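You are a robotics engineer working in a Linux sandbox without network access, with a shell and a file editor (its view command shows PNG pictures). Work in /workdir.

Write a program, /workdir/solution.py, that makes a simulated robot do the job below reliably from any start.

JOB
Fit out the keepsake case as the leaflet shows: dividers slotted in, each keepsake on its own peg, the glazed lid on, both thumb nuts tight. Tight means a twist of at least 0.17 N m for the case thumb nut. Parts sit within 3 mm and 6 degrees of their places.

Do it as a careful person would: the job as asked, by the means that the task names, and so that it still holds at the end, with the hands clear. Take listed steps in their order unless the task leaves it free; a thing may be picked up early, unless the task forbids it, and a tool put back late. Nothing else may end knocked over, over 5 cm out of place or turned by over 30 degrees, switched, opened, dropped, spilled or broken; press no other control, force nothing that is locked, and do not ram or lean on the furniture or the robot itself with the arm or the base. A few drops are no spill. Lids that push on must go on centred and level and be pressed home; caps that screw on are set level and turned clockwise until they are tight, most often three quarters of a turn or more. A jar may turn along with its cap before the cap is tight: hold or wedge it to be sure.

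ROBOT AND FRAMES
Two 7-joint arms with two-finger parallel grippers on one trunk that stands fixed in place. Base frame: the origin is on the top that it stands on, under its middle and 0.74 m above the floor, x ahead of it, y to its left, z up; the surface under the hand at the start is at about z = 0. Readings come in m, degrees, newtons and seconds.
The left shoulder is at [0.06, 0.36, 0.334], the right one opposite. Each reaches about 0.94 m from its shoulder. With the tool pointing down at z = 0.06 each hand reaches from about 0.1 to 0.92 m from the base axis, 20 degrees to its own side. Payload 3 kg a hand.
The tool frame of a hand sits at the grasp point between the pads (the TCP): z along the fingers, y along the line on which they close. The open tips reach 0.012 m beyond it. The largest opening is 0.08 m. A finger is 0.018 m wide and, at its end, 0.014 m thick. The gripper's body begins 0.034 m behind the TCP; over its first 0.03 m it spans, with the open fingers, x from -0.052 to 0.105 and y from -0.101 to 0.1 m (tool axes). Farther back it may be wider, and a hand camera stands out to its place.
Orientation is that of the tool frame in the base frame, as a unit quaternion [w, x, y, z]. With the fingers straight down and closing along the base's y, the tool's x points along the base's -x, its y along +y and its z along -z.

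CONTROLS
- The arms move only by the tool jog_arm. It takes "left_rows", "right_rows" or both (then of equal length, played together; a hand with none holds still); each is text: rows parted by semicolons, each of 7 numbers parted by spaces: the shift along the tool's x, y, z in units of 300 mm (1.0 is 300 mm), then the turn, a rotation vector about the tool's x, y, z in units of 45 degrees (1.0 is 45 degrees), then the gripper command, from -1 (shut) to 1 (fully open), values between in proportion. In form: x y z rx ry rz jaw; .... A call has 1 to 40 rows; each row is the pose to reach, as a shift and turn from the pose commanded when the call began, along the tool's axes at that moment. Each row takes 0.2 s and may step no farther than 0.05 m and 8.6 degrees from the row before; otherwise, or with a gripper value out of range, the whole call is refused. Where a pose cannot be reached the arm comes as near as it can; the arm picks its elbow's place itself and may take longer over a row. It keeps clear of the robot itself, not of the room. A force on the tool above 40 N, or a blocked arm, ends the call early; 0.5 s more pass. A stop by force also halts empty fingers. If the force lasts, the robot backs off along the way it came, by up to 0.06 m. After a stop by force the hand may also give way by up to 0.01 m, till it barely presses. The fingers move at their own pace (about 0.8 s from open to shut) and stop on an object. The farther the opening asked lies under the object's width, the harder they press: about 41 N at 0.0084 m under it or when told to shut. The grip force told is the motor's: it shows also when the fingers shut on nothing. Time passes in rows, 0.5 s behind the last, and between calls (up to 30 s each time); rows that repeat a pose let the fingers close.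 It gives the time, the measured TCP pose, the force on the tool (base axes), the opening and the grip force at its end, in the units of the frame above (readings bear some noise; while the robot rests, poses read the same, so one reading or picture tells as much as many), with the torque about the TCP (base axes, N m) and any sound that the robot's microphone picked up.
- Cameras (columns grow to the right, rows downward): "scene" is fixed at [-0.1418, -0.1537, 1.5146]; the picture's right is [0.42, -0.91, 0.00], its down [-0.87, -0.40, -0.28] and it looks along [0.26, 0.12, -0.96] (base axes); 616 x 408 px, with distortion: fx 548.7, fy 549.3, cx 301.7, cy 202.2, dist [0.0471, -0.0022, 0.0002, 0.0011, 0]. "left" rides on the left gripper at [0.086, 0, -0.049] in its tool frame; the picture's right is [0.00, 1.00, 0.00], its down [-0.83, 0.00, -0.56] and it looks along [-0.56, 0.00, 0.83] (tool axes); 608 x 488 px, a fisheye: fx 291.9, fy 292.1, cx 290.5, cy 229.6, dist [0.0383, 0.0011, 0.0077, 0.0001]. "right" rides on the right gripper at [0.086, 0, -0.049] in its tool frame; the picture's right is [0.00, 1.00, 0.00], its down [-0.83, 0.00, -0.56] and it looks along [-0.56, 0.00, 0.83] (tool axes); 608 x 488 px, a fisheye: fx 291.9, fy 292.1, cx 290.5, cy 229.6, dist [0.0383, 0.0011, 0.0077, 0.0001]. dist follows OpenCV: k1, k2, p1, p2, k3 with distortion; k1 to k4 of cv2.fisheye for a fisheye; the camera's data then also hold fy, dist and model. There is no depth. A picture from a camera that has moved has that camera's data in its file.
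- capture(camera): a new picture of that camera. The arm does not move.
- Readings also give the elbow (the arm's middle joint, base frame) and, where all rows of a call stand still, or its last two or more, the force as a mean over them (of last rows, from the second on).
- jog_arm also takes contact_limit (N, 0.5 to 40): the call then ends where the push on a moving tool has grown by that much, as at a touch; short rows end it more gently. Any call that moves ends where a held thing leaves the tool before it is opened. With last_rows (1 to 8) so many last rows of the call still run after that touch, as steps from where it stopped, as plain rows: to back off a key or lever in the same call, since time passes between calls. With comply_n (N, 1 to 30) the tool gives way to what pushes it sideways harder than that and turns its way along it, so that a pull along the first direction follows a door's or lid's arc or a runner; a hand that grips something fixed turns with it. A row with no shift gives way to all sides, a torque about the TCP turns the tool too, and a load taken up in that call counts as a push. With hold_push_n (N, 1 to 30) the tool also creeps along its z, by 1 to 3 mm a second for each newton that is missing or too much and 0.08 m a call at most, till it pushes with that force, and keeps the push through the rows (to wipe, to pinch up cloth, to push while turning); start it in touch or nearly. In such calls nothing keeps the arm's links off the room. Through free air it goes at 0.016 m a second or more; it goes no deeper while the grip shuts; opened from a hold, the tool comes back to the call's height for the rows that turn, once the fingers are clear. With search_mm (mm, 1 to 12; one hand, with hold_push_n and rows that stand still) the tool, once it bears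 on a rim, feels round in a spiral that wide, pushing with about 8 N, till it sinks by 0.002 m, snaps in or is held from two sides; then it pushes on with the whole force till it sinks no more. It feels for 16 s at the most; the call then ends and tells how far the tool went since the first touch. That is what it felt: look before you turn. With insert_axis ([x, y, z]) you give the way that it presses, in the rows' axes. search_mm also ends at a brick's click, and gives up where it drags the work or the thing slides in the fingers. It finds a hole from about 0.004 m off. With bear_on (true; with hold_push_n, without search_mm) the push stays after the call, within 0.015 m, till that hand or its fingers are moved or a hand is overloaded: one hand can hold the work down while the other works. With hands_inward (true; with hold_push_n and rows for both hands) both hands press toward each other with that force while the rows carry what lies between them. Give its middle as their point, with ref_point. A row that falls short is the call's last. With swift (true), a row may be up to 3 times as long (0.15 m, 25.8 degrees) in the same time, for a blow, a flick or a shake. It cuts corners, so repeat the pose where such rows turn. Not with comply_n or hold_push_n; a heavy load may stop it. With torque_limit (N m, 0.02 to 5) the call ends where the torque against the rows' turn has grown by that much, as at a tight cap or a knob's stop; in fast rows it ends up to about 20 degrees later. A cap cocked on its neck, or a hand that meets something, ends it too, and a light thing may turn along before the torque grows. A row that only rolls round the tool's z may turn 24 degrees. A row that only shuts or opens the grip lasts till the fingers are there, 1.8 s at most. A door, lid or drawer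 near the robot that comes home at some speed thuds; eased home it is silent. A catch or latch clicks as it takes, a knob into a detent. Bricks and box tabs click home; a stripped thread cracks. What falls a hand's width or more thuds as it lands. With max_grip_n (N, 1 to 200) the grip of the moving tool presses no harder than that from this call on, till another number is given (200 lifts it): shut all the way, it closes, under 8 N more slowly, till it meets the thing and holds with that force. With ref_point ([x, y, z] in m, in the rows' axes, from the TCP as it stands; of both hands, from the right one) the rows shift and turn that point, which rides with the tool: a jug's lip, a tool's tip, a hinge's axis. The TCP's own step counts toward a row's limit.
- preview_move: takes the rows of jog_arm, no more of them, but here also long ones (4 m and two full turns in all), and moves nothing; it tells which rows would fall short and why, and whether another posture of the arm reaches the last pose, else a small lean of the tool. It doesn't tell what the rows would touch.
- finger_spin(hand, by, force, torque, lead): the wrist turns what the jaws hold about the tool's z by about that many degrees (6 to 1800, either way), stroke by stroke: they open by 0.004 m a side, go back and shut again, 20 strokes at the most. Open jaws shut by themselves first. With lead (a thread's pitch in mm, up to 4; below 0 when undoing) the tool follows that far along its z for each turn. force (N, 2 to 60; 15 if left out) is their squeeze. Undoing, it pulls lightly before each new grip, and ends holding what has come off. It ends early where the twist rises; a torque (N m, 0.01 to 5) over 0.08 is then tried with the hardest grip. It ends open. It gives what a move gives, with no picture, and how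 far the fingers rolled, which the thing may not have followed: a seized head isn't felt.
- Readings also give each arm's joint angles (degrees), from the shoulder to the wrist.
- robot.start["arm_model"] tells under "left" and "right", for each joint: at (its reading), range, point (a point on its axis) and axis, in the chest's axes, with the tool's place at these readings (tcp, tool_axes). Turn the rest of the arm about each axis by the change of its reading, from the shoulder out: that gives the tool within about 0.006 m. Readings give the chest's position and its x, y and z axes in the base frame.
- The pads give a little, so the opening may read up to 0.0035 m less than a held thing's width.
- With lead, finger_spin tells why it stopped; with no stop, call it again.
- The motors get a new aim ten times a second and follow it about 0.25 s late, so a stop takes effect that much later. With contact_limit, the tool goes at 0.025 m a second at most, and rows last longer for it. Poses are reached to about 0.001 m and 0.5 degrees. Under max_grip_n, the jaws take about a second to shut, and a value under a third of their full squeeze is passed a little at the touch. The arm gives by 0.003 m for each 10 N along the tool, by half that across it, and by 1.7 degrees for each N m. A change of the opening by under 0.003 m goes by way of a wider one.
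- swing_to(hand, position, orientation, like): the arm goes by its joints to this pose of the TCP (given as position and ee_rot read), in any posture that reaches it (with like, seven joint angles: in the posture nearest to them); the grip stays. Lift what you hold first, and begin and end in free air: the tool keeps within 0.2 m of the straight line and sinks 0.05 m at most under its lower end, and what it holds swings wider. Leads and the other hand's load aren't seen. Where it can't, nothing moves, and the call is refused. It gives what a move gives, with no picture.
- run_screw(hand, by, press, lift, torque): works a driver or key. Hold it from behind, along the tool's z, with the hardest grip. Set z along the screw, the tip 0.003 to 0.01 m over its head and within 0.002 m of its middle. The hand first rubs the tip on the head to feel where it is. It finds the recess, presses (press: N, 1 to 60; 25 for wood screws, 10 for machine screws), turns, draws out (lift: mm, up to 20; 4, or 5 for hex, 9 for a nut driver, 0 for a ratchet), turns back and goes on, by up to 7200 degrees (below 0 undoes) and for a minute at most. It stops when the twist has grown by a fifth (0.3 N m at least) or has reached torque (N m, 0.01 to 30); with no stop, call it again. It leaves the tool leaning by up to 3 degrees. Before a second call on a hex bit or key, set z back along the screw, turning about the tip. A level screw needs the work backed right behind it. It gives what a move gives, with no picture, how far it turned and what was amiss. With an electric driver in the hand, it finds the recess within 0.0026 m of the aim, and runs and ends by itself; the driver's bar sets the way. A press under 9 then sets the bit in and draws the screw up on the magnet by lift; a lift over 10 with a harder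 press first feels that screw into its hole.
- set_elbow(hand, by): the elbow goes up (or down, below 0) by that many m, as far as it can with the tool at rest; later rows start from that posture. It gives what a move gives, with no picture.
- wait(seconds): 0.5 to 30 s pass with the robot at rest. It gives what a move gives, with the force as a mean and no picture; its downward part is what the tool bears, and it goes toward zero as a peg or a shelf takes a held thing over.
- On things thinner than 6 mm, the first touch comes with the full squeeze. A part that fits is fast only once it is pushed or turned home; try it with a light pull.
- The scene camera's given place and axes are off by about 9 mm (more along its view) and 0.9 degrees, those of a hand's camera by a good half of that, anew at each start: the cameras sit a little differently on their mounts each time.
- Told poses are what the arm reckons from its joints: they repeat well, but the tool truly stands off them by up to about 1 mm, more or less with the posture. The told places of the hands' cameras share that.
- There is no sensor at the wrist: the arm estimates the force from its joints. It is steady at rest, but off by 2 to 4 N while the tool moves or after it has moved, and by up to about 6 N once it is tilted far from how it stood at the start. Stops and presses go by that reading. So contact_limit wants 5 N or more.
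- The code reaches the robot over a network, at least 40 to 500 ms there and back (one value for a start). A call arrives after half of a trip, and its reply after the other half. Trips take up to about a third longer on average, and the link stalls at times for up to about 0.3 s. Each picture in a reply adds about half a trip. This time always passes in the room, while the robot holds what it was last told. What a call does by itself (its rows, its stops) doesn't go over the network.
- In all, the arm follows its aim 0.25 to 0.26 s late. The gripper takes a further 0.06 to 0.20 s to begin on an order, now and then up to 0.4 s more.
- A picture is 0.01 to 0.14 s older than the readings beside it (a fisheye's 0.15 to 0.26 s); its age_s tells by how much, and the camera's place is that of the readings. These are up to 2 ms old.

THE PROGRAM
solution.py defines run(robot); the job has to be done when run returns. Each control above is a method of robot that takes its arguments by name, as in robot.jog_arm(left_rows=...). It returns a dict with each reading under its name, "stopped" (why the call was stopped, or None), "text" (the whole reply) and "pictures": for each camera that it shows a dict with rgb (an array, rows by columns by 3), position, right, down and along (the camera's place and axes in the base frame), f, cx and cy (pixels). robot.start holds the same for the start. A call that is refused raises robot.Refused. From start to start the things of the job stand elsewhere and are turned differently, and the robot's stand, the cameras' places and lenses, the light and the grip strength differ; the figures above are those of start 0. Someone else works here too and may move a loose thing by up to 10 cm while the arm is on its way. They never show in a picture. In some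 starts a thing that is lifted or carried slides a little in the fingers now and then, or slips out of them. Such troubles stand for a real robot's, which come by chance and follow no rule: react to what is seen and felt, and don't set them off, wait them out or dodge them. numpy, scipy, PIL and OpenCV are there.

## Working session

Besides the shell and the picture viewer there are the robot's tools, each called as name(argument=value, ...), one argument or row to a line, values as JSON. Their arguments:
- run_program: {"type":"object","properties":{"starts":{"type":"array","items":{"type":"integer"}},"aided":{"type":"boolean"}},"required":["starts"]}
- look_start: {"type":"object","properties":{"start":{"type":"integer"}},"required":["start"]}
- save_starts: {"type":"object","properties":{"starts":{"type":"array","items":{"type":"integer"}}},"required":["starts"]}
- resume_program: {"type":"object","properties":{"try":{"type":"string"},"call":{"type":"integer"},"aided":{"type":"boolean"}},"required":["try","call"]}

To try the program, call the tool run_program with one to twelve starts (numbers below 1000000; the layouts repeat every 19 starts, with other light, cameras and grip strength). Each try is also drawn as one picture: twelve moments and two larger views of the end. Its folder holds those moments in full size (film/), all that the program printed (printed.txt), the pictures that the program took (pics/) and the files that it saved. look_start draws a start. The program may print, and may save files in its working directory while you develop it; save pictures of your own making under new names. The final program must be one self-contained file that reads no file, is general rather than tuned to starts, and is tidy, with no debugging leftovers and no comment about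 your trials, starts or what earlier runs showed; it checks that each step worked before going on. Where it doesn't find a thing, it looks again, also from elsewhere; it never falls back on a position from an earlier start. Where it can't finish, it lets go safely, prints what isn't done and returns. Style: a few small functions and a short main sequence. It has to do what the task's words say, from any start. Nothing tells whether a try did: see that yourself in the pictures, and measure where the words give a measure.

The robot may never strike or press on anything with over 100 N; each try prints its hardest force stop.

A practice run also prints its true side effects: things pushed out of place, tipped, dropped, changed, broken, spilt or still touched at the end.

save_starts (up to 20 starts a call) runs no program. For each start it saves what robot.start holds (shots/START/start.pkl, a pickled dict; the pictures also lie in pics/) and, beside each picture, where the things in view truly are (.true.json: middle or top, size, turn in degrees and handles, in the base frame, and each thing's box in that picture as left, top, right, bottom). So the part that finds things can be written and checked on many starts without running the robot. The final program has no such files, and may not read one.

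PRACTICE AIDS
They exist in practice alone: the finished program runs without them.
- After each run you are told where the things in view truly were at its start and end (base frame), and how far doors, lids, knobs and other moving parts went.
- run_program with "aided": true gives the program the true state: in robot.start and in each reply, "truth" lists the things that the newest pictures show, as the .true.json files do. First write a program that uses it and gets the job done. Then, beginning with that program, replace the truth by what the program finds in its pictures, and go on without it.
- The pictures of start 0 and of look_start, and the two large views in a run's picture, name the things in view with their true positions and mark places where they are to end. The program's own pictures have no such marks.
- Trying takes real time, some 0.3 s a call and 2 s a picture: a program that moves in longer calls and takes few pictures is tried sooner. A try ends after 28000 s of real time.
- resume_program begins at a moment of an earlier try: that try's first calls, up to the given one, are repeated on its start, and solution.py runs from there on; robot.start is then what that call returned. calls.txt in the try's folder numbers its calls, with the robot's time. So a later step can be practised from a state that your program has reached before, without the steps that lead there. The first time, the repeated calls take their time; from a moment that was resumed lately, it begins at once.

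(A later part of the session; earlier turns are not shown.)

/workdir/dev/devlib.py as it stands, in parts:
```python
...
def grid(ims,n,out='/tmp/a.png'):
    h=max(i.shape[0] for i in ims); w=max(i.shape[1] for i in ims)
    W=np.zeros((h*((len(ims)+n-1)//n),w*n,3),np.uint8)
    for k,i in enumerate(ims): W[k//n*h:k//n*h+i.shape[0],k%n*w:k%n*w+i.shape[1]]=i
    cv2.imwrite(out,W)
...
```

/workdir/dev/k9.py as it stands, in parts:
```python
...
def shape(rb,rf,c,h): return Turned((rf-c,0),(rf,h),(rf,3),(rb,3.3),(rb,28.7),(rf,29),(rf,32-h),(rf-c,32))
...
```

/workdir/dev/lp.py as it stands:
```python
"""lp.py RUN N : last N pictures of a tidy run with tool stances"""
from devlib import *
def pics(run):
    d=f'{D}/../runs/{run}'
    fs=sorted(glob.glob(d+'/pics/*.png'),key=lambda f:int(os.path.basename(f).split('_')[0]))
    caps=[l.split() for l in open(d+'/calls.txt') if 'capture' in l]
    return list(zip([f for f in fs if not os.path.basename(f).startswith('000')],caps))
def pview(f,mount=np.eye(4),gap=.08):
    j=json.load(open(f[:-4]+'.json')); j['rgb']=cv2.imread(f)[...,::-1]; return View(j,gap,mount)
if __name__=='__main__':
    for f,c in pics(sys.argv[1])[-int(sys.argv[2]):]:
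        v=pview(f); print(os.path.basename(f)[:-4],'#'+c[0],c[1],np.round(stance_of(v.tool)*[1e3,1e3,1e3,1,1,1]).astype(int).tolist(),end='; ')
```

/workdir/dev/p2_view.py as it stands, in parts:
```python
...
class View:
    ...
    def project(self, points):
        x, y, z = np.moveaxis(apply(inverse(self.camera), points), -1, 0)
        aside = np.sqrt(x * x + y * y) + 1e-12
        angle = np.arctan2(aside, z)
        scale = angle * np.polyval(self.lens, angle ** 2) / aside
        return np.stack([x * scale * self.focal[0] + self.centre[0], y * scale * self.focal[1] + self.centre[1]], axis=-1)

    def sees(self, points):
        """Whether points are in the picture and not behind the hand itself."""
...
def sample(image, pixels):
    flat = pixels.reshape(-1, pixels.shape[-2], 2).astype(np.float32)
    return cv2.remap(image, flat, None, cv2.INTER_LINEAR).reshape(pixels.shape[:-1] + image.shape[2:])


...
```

View /tmp/a.png

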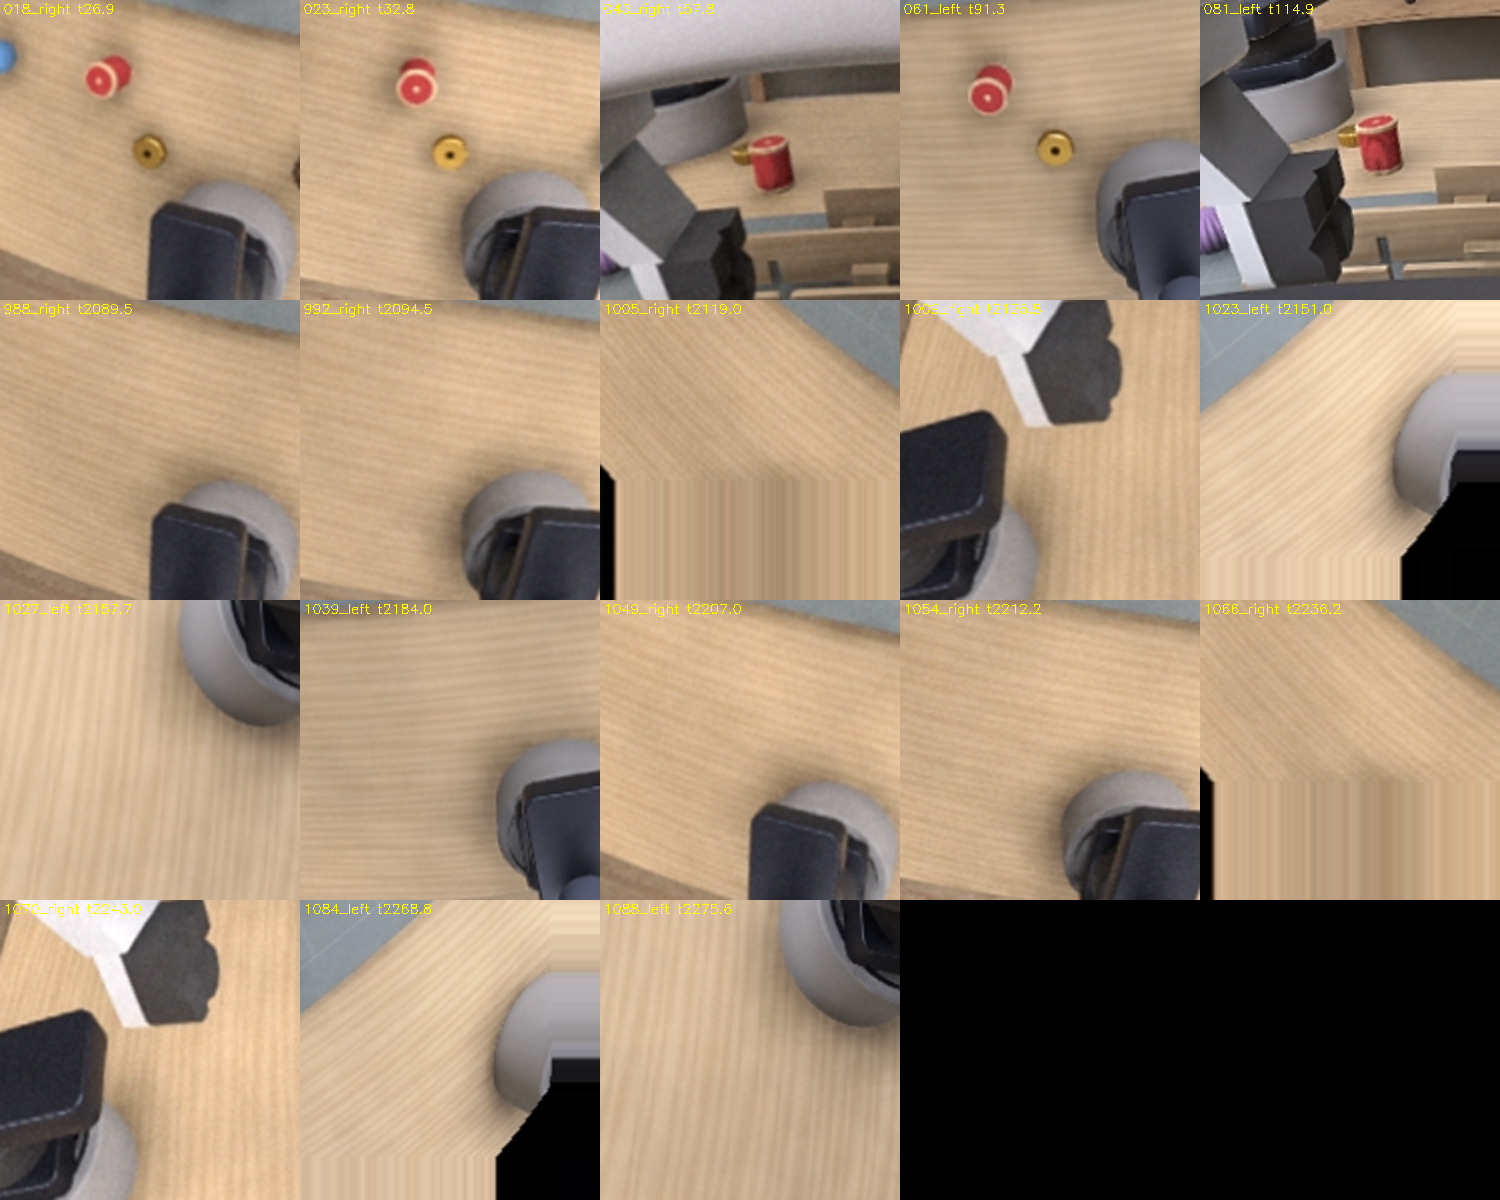

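```bash
cd /workdir/dev; sed -n '641,657p' ../runs/036_start1024/calls.txt | tr '\n' ';'; python - <<'E'
from lp import *
ims=[]
for n in ('633_right','716_right','721_right','725_right','741_right','757_left'):
    im=cv2.imread(f'../runs/036_start1024/pics/{n}.png')[::-1,::-1].copy(); cv2.putText(im,n,(3,13),0,.5,(0,255,255),1); ims.append(im)
grid(ims,3)
E
```

```text
641 1327.8 s capture;642 1337.4 s jog_arm;643 1338.8 s swing_to;644 1339.4 s preview_move;645 1340.0 s preview_move;646 1340.6 s preview_move;647 1349.8 s jog_arm;648 1351.8 s jog_arm;649 1353.3 s wait;650 1355.3 s jog_arm;651 1365.3 s jog_arm;652 1366.8 s jog_arm;653 1369.8 s swing_to;654 1370.4 s preview_move;655 1379.4 s jog_arm;656 1382.5 s jog_arm;657 1384.0 s wait;
```

View /tmp/a.png

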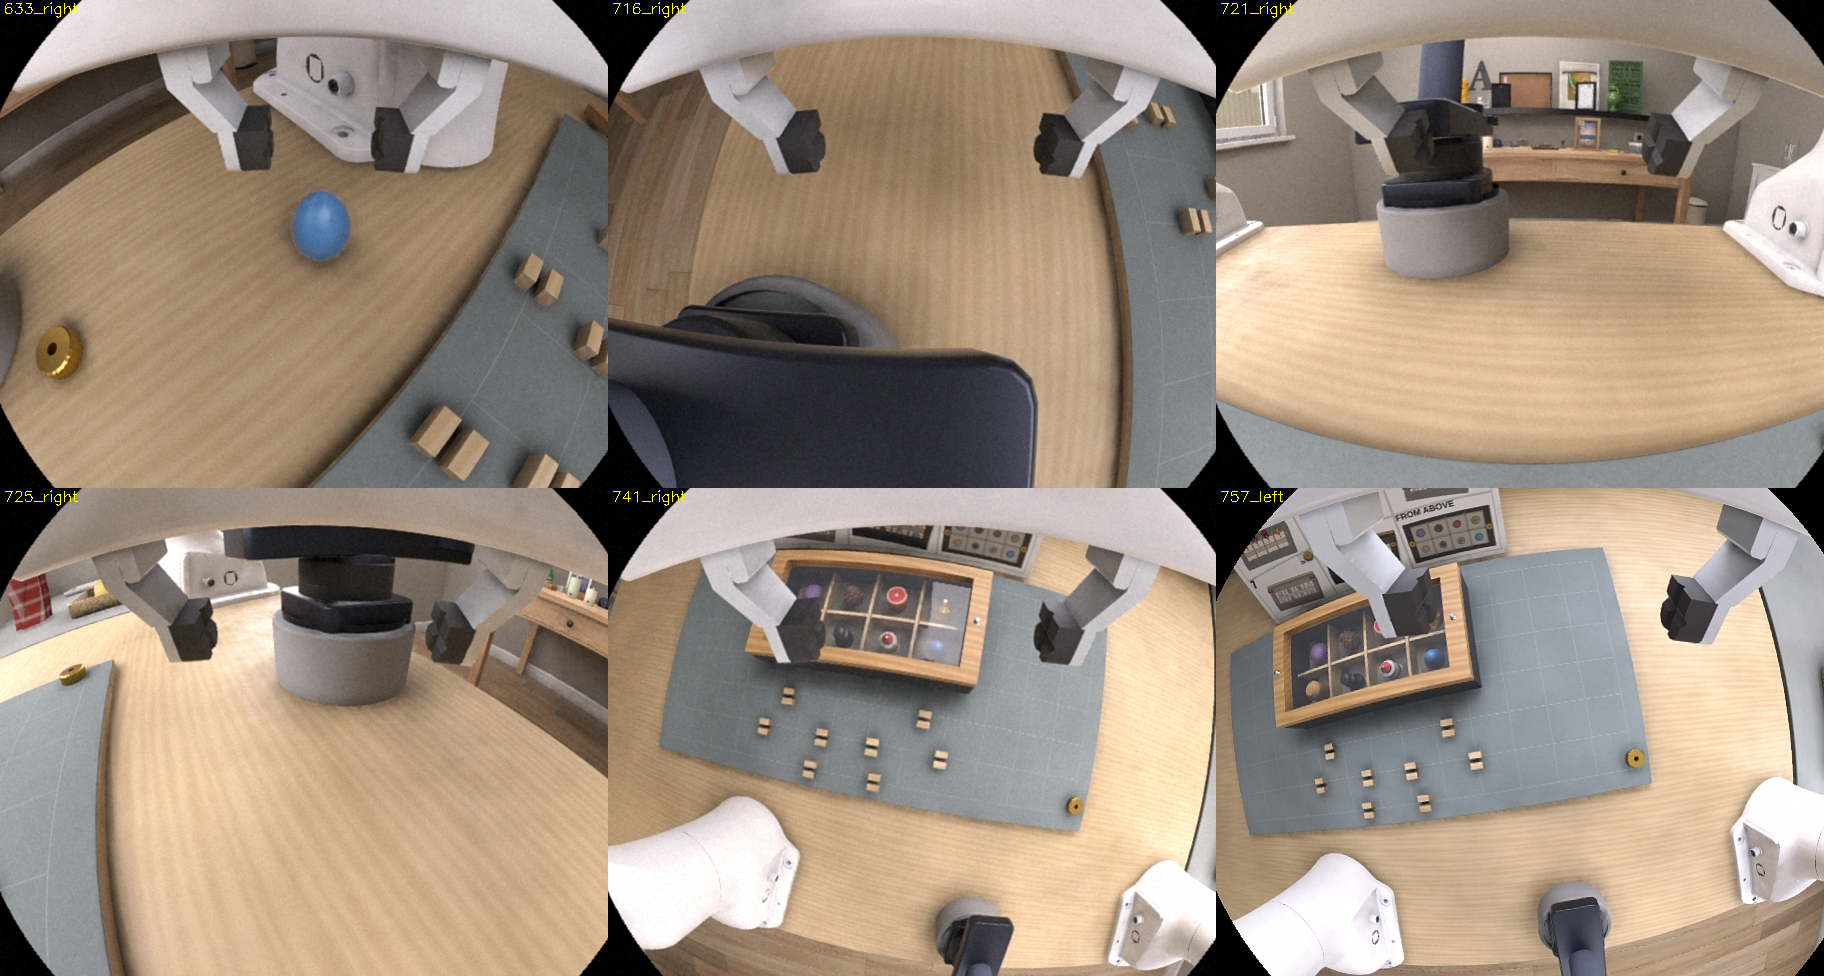

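```bash
cd /workdir/dev; python - <<'E'
from lp import *
ps=pics('036_start1024'); ims=[]
xs=np.arange(-.16,.2,.0012); G=np.stack(np.meshgrid(xs[::-1],np.arange(.2,-.16,-.0012),indexing='ij'),-1); G=np.dstack([G,np.full(G.shape[:2],.005)])
for f,c in ps[-83:-40]:
    v=pview(f); ok=v.sees(G)
    if ok[150:260,100:230].mean()<.25: continue
    im=np.uint8(sample(v.image,v.project(G))[...,::-1]*ok[...,None]).copy(); cv2.putText(im,os.path.basename(f)[:-4],(3,13),0,.45,(0,255,255),1); ims.append(im)
grid(ims[:15],5)
E
```

```text
(no output)
```

View /tmp/a.png

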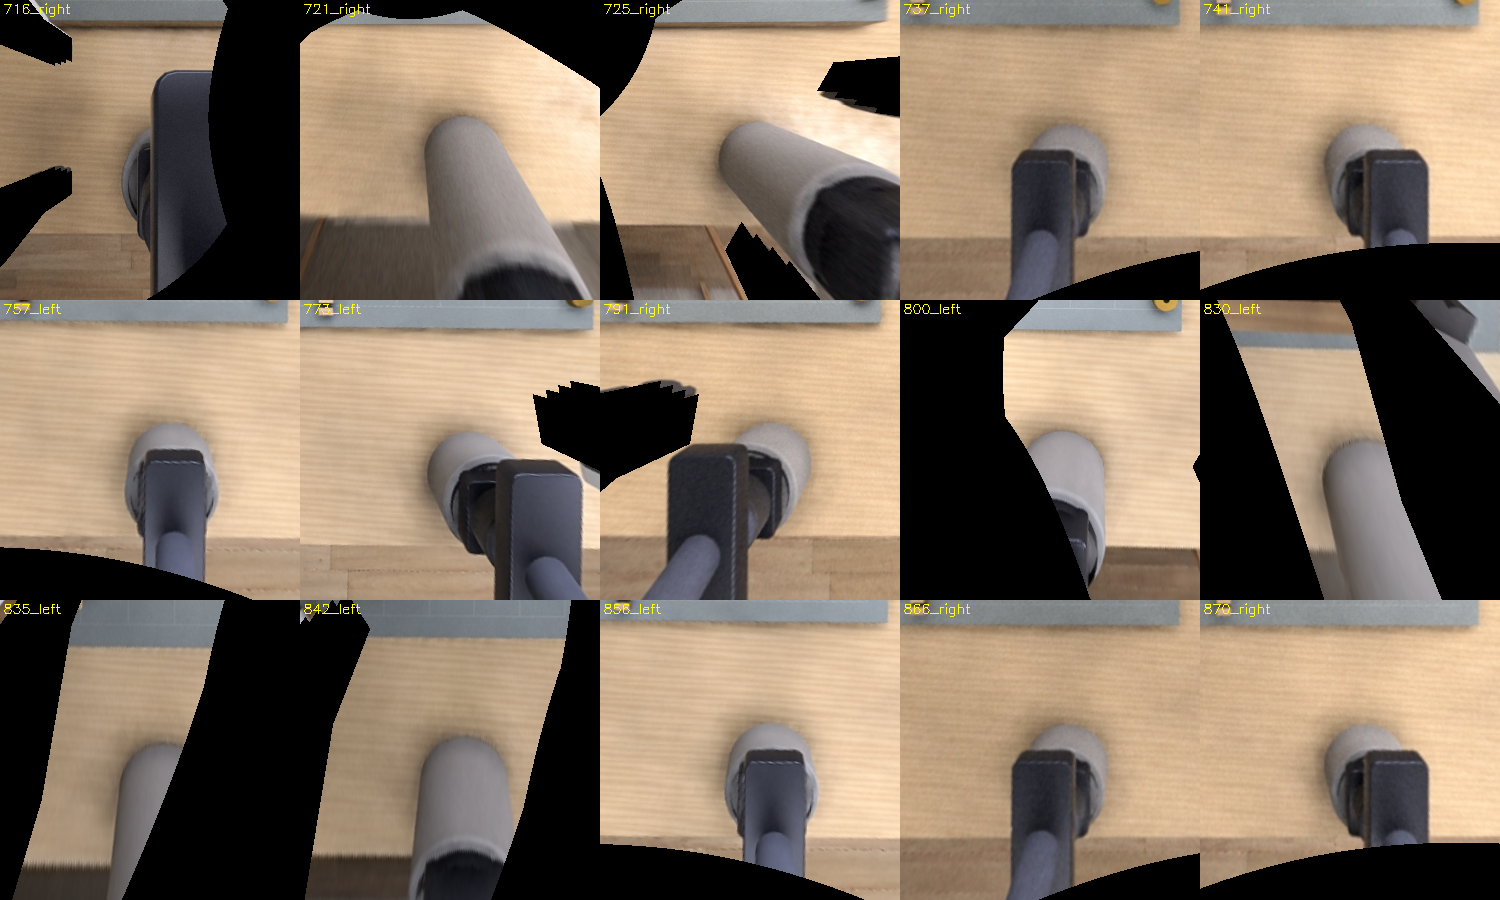

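View /workdir/runs/036_start1024/film.png

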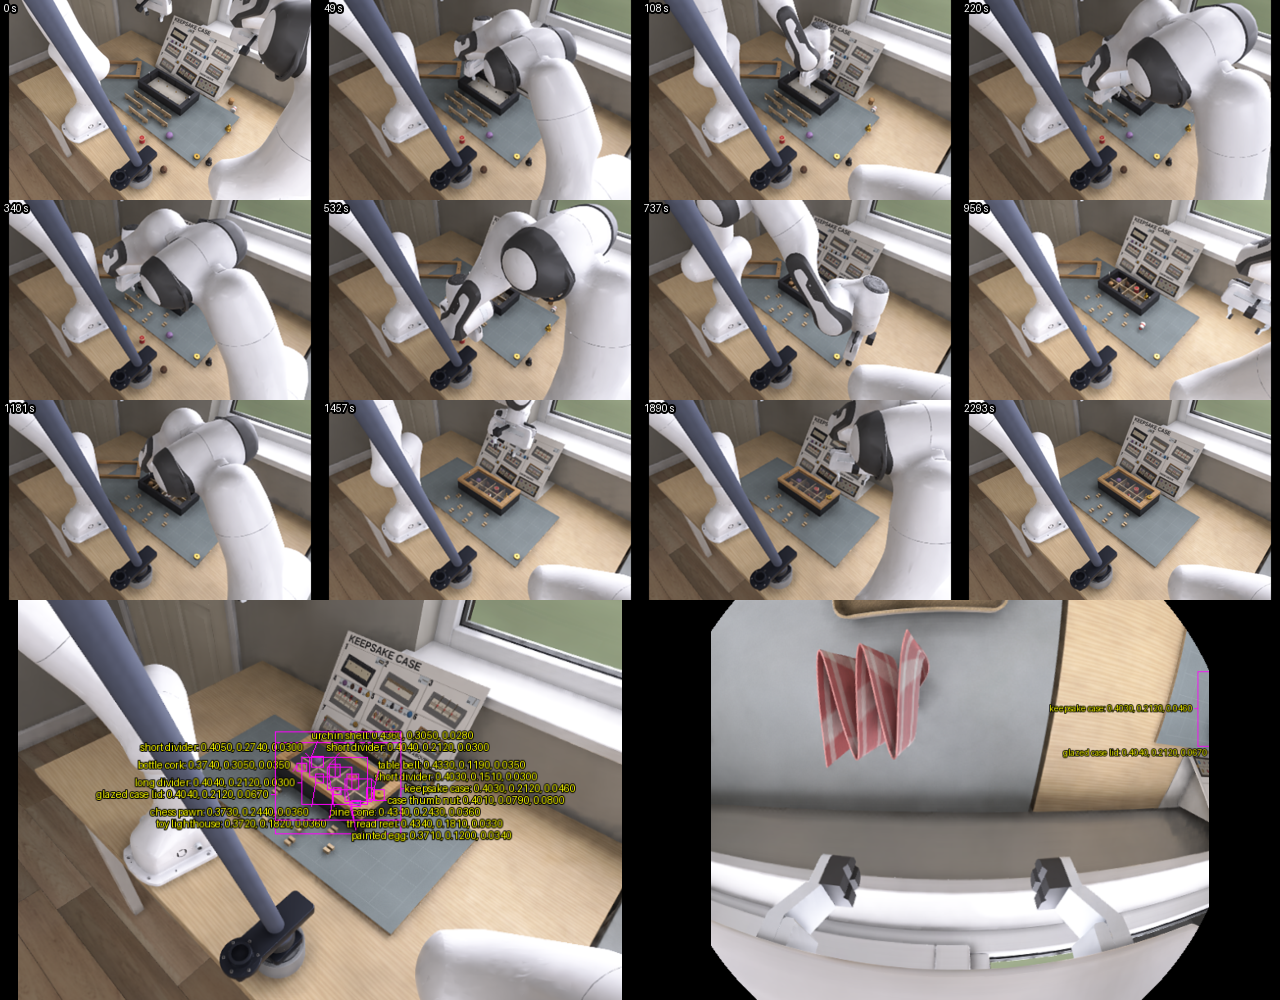

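```bash
cd /workdir/dev; ls; wc -l p[0-9]_*.py; cat p[0-9]_*.py | diff - ../solution.py && echo same
```

```text
bak
base.py
c1.py
c10.py
c11.py
c2.py
c3.py
c4.py
c5.py
c6.py
c7.py
c8.py
c9.py
cal0.npy
devlib.py
e1.py
e2.py
e3.py
e4.py
e40.py
ed.py
f1.py
f2.py
g1.py
h1.py
h2.py
hook.py
hook_old.py
k1.py
k10.py
k11.py
k2.py
k3.py
k4.py
k5.py
k6.py
k7.py
k8.py
k9.py
lg.sh
lint.py
lp.py
m1.py
m2.py
m3.py
m4.py
m5.py
m6.py
meas.py
mk.sh
mksub.py
n1.py
n2.py
p1_geom.py
p2_view.py
p3_find.py
p4_arm.py
p5_bench.py
p6_survey.py
p7_steps.py
pr.sh
prof.py
s1.py
show.py
sig.py
st.py
sup.py
t1.py
t2.py
t3.py
t4.py
t5.py
t6.py
t7.py
t8.py
vis.py
x1.py
x10.py
x11.py
x2.py
x3.py
x4.py
x5.py
x5lib.py
x6.py
x7.py
x8.py
x9.py
xbase.py
y1.py
y2.py
y3.py
  211 p1_geom.py
  155 p2_view.py
  254 p3_find.py
  120 p4_arm.py
  164 p5_bench.py
  145 p6_survey.py
  378 p7_steps.py
 1427 total
same
```

```bash
cd /workdir/dev; cat p5_bench.py p6_survey.py
```

```text
# ---------------------------------------------------------------- the bench and the room on it

WRIST = Turned(*[(50, z) for z in range(-300, -100, 24)])
HAND_BODY = np.vstack([Block(box).skin(spacing * MM) for *box, spacing in [
    (0, 0, 30, 202, -36, -34, 5), (0, 0, 44, 202, -105, -44, 10), (-38, 0, 28, 32, -46, -45, 5),
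    (84, 0, 22, 26, -51, -50, 5), (26.5, 0, 157, 30, -100, -64, 12)]] + [WRIST.skin()])
# The arms keep the hands out of these zones round their bases and round the mast.
BASE_ZONE, MAST_ZONE = Turned((104, 0), (104, 900)), Turned((66, 0), (66, 35), (53, 36), (53, 900))
Move = namedtuple("Move", "cost arm stances plan")


def hand_points(gap):
    fingers = [(x, side * (gap / 2 + out * finger_thickness(z)), z) for z in np.linspace(-0.033, 0.012, 16)
               for x in (-0.009, 0, 0.009) for side in (-1, 1) for out in (0, 0.5, 1)]
    return np.vstack([fingers, HAND_BODY])


def alike(stance, other):
    """1 for equal stances, falling toward 0 as they differ."""
    return np.exp(-np.sum(((stance - other) / [0.03, 0.03, 0.03, 30, 15, 15]) ** 2))


def either_arm(arm, plan):
    """A toll that favours no arm."""
    return 0


def distinct(moves):
    """The moves, without those that end much like an earlier one."""
    while moves:
        best = moves[0]
        yield best
        moves = [move for move in moves if move.arm is not best.arm or alike(move.stances[-1], best.stances[-1]) < 0.82]


class Thing:
    """A loose thing with its seat in the case; its pose is None while nobody knows where it is."""

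    def __init__(self, name, seat=None):
        self.name, self.kind, self.shape, self.seat = name, KINDS[name], KINDS[name].shape, seat
        self.pose, self.misses = None, 0
        self.doubtful, self.seated, self.slack = False, False, False


class Bench:
    """Both arms and all that stands on the table. One arm works at a time; the other is parked."""

    def __init__(self, robot, parts):
        self.robot, self.parts = robot, parts
        self.arms = [Arm(robot, "left"), Arm(robot, "right")]
        self.case, self.mat, self.walls = Thing("case"), None, []
        self.fixtures = [(MAST, frame()), *[(ARM_BASE, frame(*arm.shoulder)) for arm in self.arms]]
        self.zones = [(MAST_ZONE, [-0.02, 0, 0]), *[(BASE_ZONE, [*arm.shoulder, 0]) for arm in self.arms]]
        self.load, self.in_hand, self.width, self.taken_at = None, None, 0.0, None
        self.unsure, self.surveys = False, 0
        self.chosen, self.failed = [], []

    def place_case(self, pose):
        self.case.pose = level(pose, MAT_Z)
        for part in self.parts:
            if part.seated:
                part.pose = self.case.pose @ part.seat

    def outfit(self):
        """The case with the dividers and the lid that it has so far."""
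        return Assembly((CASE, frame()), *[(part.shape, part.seat) for part in self.parts if part.seated and not part.kind.round])

    def obstacles(self, without=None):
        things = [thing for thing in (self.case, *self.parts) if thing.pose is not None]
        studs = [] if self.case.pose is None else [(STUDS, self.case.pose)]
        return self.fixtures + studs + [(thing.shape, thing.pose) for thing in things if thing not in (without, self.load)]

    def in_front(self, of):
        """What may hide a part of a thing."""
        return self.obstacles(of) + [(MAT, self.mat @ frame(z=-MM))]

    def ground(self, points):
        """The height of the mat or the table under points."""
        if self.mat is None:
            return MAT_Z
        return MAT_Z * np.all(np.abs(apply(inverse(self.mat), points)[..., :2]) < MAT.halves[0, :2], axis=-1)

    def clearance(self, points, without=None):
        return Assembly(*self.obstacles(without), *self.walls).distance(points)

    def room(self, points, without=None):
        """How far points stay from all that stands about; below zero if they touch it or the ground."""
        if np.any(points[:, 2] < self.ground(points) + 0.4 * MM):
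            return -1.0
        outside = min(zone.distance(points - middle).min() for zone, middle in self.zones)
        return outside if outside < 0 else min(4 * outside, self.clearance(points, without).min())

    def cramp(self, tools, gap, without=None):
        """A cost for how tight it gets for the hand at these tool frames."""
        points = hand_points(gap)
        room = self.room(np.vstack([apply(tool, points) for tool in tools]), without)
        return 4 * np.exp(-room / 0.006) if room > MM else np.inf

    def hidden(self, part, tool):
        """Whether something stands between the camera and the part's foot."""
        return self.room(np.linspace((part.pose @ part.kind.middle)[:3, 3], (tool @ CAMERA_MOUNT)[:3, 3], 30), part) < 0.012

    def route(self, arm, stance):
        """The lowest roomy way for the hand and its load to go up, over, and down to stance."""
        points = hand_points(arm.gap)[::2]
        if self.load:
            points = np.vstack([points, apply(self.in_hand, self.load.kind.skin[::3])])
        ways = []
        for height, turn_first in itertools.product((0.12, 0.16, 0.22, 0.29, 0.36), (None, True, False)):
            start, end = (raised(at, max(0, height - at[2])) for at in (arm.aim, stance))
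            bend = start if turn_first is None else np.r_[start[:3], end[3:]] if turn_first else np.r_[end[:3], start[3:]]
            way = arm.arc(start, bend) + arm.arc(bend, end)
            lack = sum(max(0, 0.012 - self.room(apply(tool_frame(row), points))) for row in rows_between(way, 0.05, 15))
            ways.append((lack, way + [stance]))
            if not lack:
                break
        return min(ways, key=lambda way: way[0])[1]

    def park(self):
        """Take the working arm out of the way, which also untwists it."""
        arm = self.arm
        if np.allclose(arm.at[:3], arm.rest[:3], atol=0.005):
            return
        for high_enough in (0.25, 0.22, 0.18, 0.14):
            if arm.jog(rows_between([arm.aim, *self.route(arm, arm.rest)], 0.04, 8)) or arm.at[2] > high_enough:
                return arm.tuck()
            into_the_open = 0.06 * unit(np.array([0.35 - arm.aim[0], 0, 0.33 - arm.aim[2], 0, 0, 0]))
            arm.jog(rows_between([arm.aim, arm.aim + into_the_open], 0.02, 8), contact_limit=10)
        raise Trouble(f"the {arm.side} hand is stuck")

    def use(self, arm):
        if arm is not self.arm:
            self.park()
            self.arm = arm

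    def choose(self, options, toll=None, gap=None):
        """Of options (cost, tool frames to pass, plan), go to the start of the best one that an arm can do.

        With toll(arm, plan), a further cost, either arm may be used; without it, the working arm goes on.
        Moves that are like one which has failed come later.
        """
        moves = []
        for (cost, tools, plan), arm in itertools.product(options, self.arms if toll else [self.arm]):
            stances = [arm.stance(tool) for tool in tools]
            cost += max(arm.strain(stance) for stance in stances) + (toll(arm, plan) if toll else 0)
            cost += sum(5 * alike(stances[-1], move.stances[-1]) for move in self.failed if move.arm is arm)
            moves.append(Move(cost + 0.7 * (arm is not self.arm), arm, stances, plan))
        moves = sorted((move for move in moves if move.cost < 50), key=lambda move: move.cost)
        for afresh in (self.arm.contorted and not self.load, True) if moves else ():
            if afresh:
                self.park()
            for move in itertools.islice(distinct(moves), 15):
                self.use(move.arm)
                move.arm.gap = gap or move.arm.gap
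                route = self.route(move.arm, move.stances[0])
                if move.arm.reaches(route + move.stances):
                    self.chosen = [move]
                    move.arm.move(*route)
                    if len(move.stances) == 1 or move.arm.reaches(move.stances):
                        return move
        raise Trouble("no hand finds room to get there")


# ---------------------------------------------------------------- looking round

LOOKOUTS = [
    {"left": [(0.44, 0.45, 0.30, 0, 25), (0.42, 0.15, 0.30, 0, 25), (0.30, 0.0, 0.30, -10, 35)],
     "right": [(0.49, -0.17, 0.30, 0, 25), (0.30, -0.08, 0.30, 10, 35), (0.30, 0.12, 0.30, 10, 35)]},
    {"left": [(0.36, 0.55, 0.24, 30, 25), (0.52, 0.48, 0.24, 0, 0), (0.42, 0.22, 0.22, -30, 25), (0.20, 0.08, 0.22, -80, 15)],
     "right": [(0.54, -0.28, 0.22, 45, 0), (0.40, -0.30, 0.22, 0, 25), (0.42, 0.0, 0.22, 30, 25), (0.20, -0.08, 0.22, 80, 15)]},
]


def look_from(bench, options, toll=None):
    """A list with the view from the best of the options, or an empty one."""
    try:
        bench.choose(options, toll, OPEN)
        return [bench.arm.look()]
    except Trouble as trouble:
        print("No look from there:", trouble)
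        return []


def tour(bench, stances):
    return [view for tool in map(tool_frame, stances) for view in look_from(bench, [(bench.cramp([tool], OPEN), [tool], None)])]


def search(bench, thing, sights, *hints):
    """Look for a thing at the hints and all over the table; its pose becomes None if it is not to be seen."""
    kind, thing.pose = thing.kind, None
    free = (spot for spot in likely_spots(kind, sights)
            if not kind.round or bench.room(spot[None, :3, 3]) > 4 * MM and on_table(spot, sights))
    found = [examine(kind, spot, sights, bench.ground, bench.obstacles()) for spot in (*hints, *itertools.islice(free, 4))]
    thing.pose = max(found, key=lambda each: each[0])[1]
    thing.doubtful = thing.pose is not None and kind.round and (lean(thing.pose) > 1 or on_edge(thing.pose, bench.ground))


def calibrate(bench, views):
    """Learn how the working arm's camera sits on its mount, from pictures of the case."""
    arm, kind, case = bench.arm, bench.case.kind, bench.case.pose
    if case is None:
        sights = [Sight(view, bench.fixtures) for view in views]
        rough = [rough_poses(kind, spot, sights, bench.ground)[0] for spot in itertools.islice(likely_spots(kind, sights), 3)]
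        case = level(max(rough, key=lambda each: each.gain).pose, MAT_Z)
    (x, y), side = case[:2, 3], -arm.sign
    stances = [(x + 0.04, y, 0.2, 0, 15), (x + 0.01, y, 0.11, 0, 10), (x, y + side * 0.045, 0.12, side * 90),
               (x - 0.02, y, 0.11, side * 180)]
    arm.mount, case = fit_mount(views + tour(bench, stances), case)
    bench.place_case(case @ frame(yaw=180 * (np.sin(np.radians(heading(case))) > 0)))
    for view in views:
        view.camera = view.told @ arm.mount


def find_mat(bench, views):
    """Find the mat, and with it the leaflet and the wall behind it."""
    kind, sights = KINDS["mat"], [Sight(view, bench.obstacles()) for view in views]
    rough, = rough_poses(kind, next(likely_spots(kind, sights)), sights, lambda points: 0)
    bench.mat = fit(MAT, level(rough.pose, 0), views, (8, 8, 0.1), (0.01, 0.01, 2), (12, 4, 1), bench.obstacles()).pose
    behind = frame(*bench.mat[:2, 3], 0, wrap(heading(bench.mat), 180)) @ frame(0.1855)
    bench.fixtures.append((LEAFLET, behind @ frame(z=0.005, pitch=30)))
    bench.walls.append((WALL, behind))


def make_out(bench, views):
    """Find the case, and all loose parts that do not show where they were."""
    if bench.mat is None:
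        find_mat(bench, views)
    sights = [Sight(view, bench.fixtures, bench.mat) for view in views]
    before = bench.case.pose
    search(bench, bench.case, sights)
    cases = [fit(bench.outfit(), level(pose, MAT_Z), views, (3, 3, 0.5), (0.1, 0.1, 1))
             for pose in (before, bench.case.pose) if pose is not None]
    bench.place_case(max(cases, key=lambda case: case.support).pose)
    for part in bench.parts:
        if part.pose is not None and not part.seated and likeness(part.kind, part.pose[None], sights)[1] < 0.3:
            part.pose = None
    for sight, (shape, pose) in itertools.product(sights, bench.obstacles()[len(bench.fixtures):]):
        sight.cover(shape, pose)
    missing = [part for part in bench.parts if part.pose is None]
    for part in sorted(missing, key=lambda part: -len(part.kind.skin) * (not part.kind.round)):
        search(bench, part, sights)
        for sight in sights if part.pose is not None else ():
            sight.cover(part.shape, part.pose)


def forget(bench):
    for part in bench.parts:
        part.pose = part.pose if part.seated else None


def survey(bench):
    """Look over the table with both hands; if something is missing, look from elsewhere and begin afresh."""
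    views, bench.unsure = [], False
    for _ in LOOKOUTS:
        lookouts = LOOKOUTS[bench.surveys % len(LOOKOUTS)]
        bench.surveys += 1
        if views:
            forget(bench)
        for arm in sorted(bench.arms, key=lambda arm: arm is not bench.arm):
            bench.use(arm)
            seen = tour(bench, lookouts[arm.side])
            if arm.mount is None:
                calibrate(bench, seen)
            views += seen
        make_out(bench, views)
        if all(part.pose is not None for part in bench.parts):
            return


def note_holders(bench):
    """The dividers stand in little blocks that stay behind."""
    for part in bench.parts:
        if "divider" in part.name and part.pose is not None:
            bench.fixtures += [(HOLDER, part.pose @ frame(side * 0.72 * part.shape.halves[0, 0])) for side in (-1, 1)]


def viewpoints(bench, part, views):
    """Places from which to look at a part, the cheaper the more they differ from those of the views so far."""
    for yaw, (pitch, back) in itertools.product(range(0, 360, 30), ((0, 0.07), (-15, 0.07), (20, 0.07), (-32, 0.1), (-20, 0.16))):
        tool = tool_frame([*(part.pose @ part.kind.middle)[:3, 3], yaw, pitch]) @ frame(z=-back)
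        seen = sum(max(0, 1 - apart(tool @ CAMERA_MOUNT, view.told)[0] / 0.16) for view in views)
        yield bench.cramp([tool], OPEN) + 4 * bench.hidden(part, tool) + 6 * seen + abs(pitch) / 60 + 20 * back, [tool], None


def look_closer(bench, part):
    """Look from three sides at where a small part was, and find anew where and how it rests."""
    views, before = [], part.pose @ part.kind.middle
    for toll in (either_arm, None, None):
        views += look_from(bench, viewpoints(bench, part, views), toll)
    if views:
        search(bench, part, [Sight(view, bench.obstacles(part), bench.mat) for view in views], before)
    part.doubtful = part.doubtful and apart(before, part.pose @ part.kind.middle)[0] > 0.03


def locate(bench, part):
    """Make sure where and how a part rests; tells whether it was found."""
    if part.doubtful and not part.kind.round:
        part.pose = None
    for _ in range(4):
        if part.pose is None or bench.unsure:
            survey(bench)
        if part.pose is not None and part.doubtful:
            look_closer(bench, part)
        if part.pose is not None and not part.doubtful:
            return True
    return False
```

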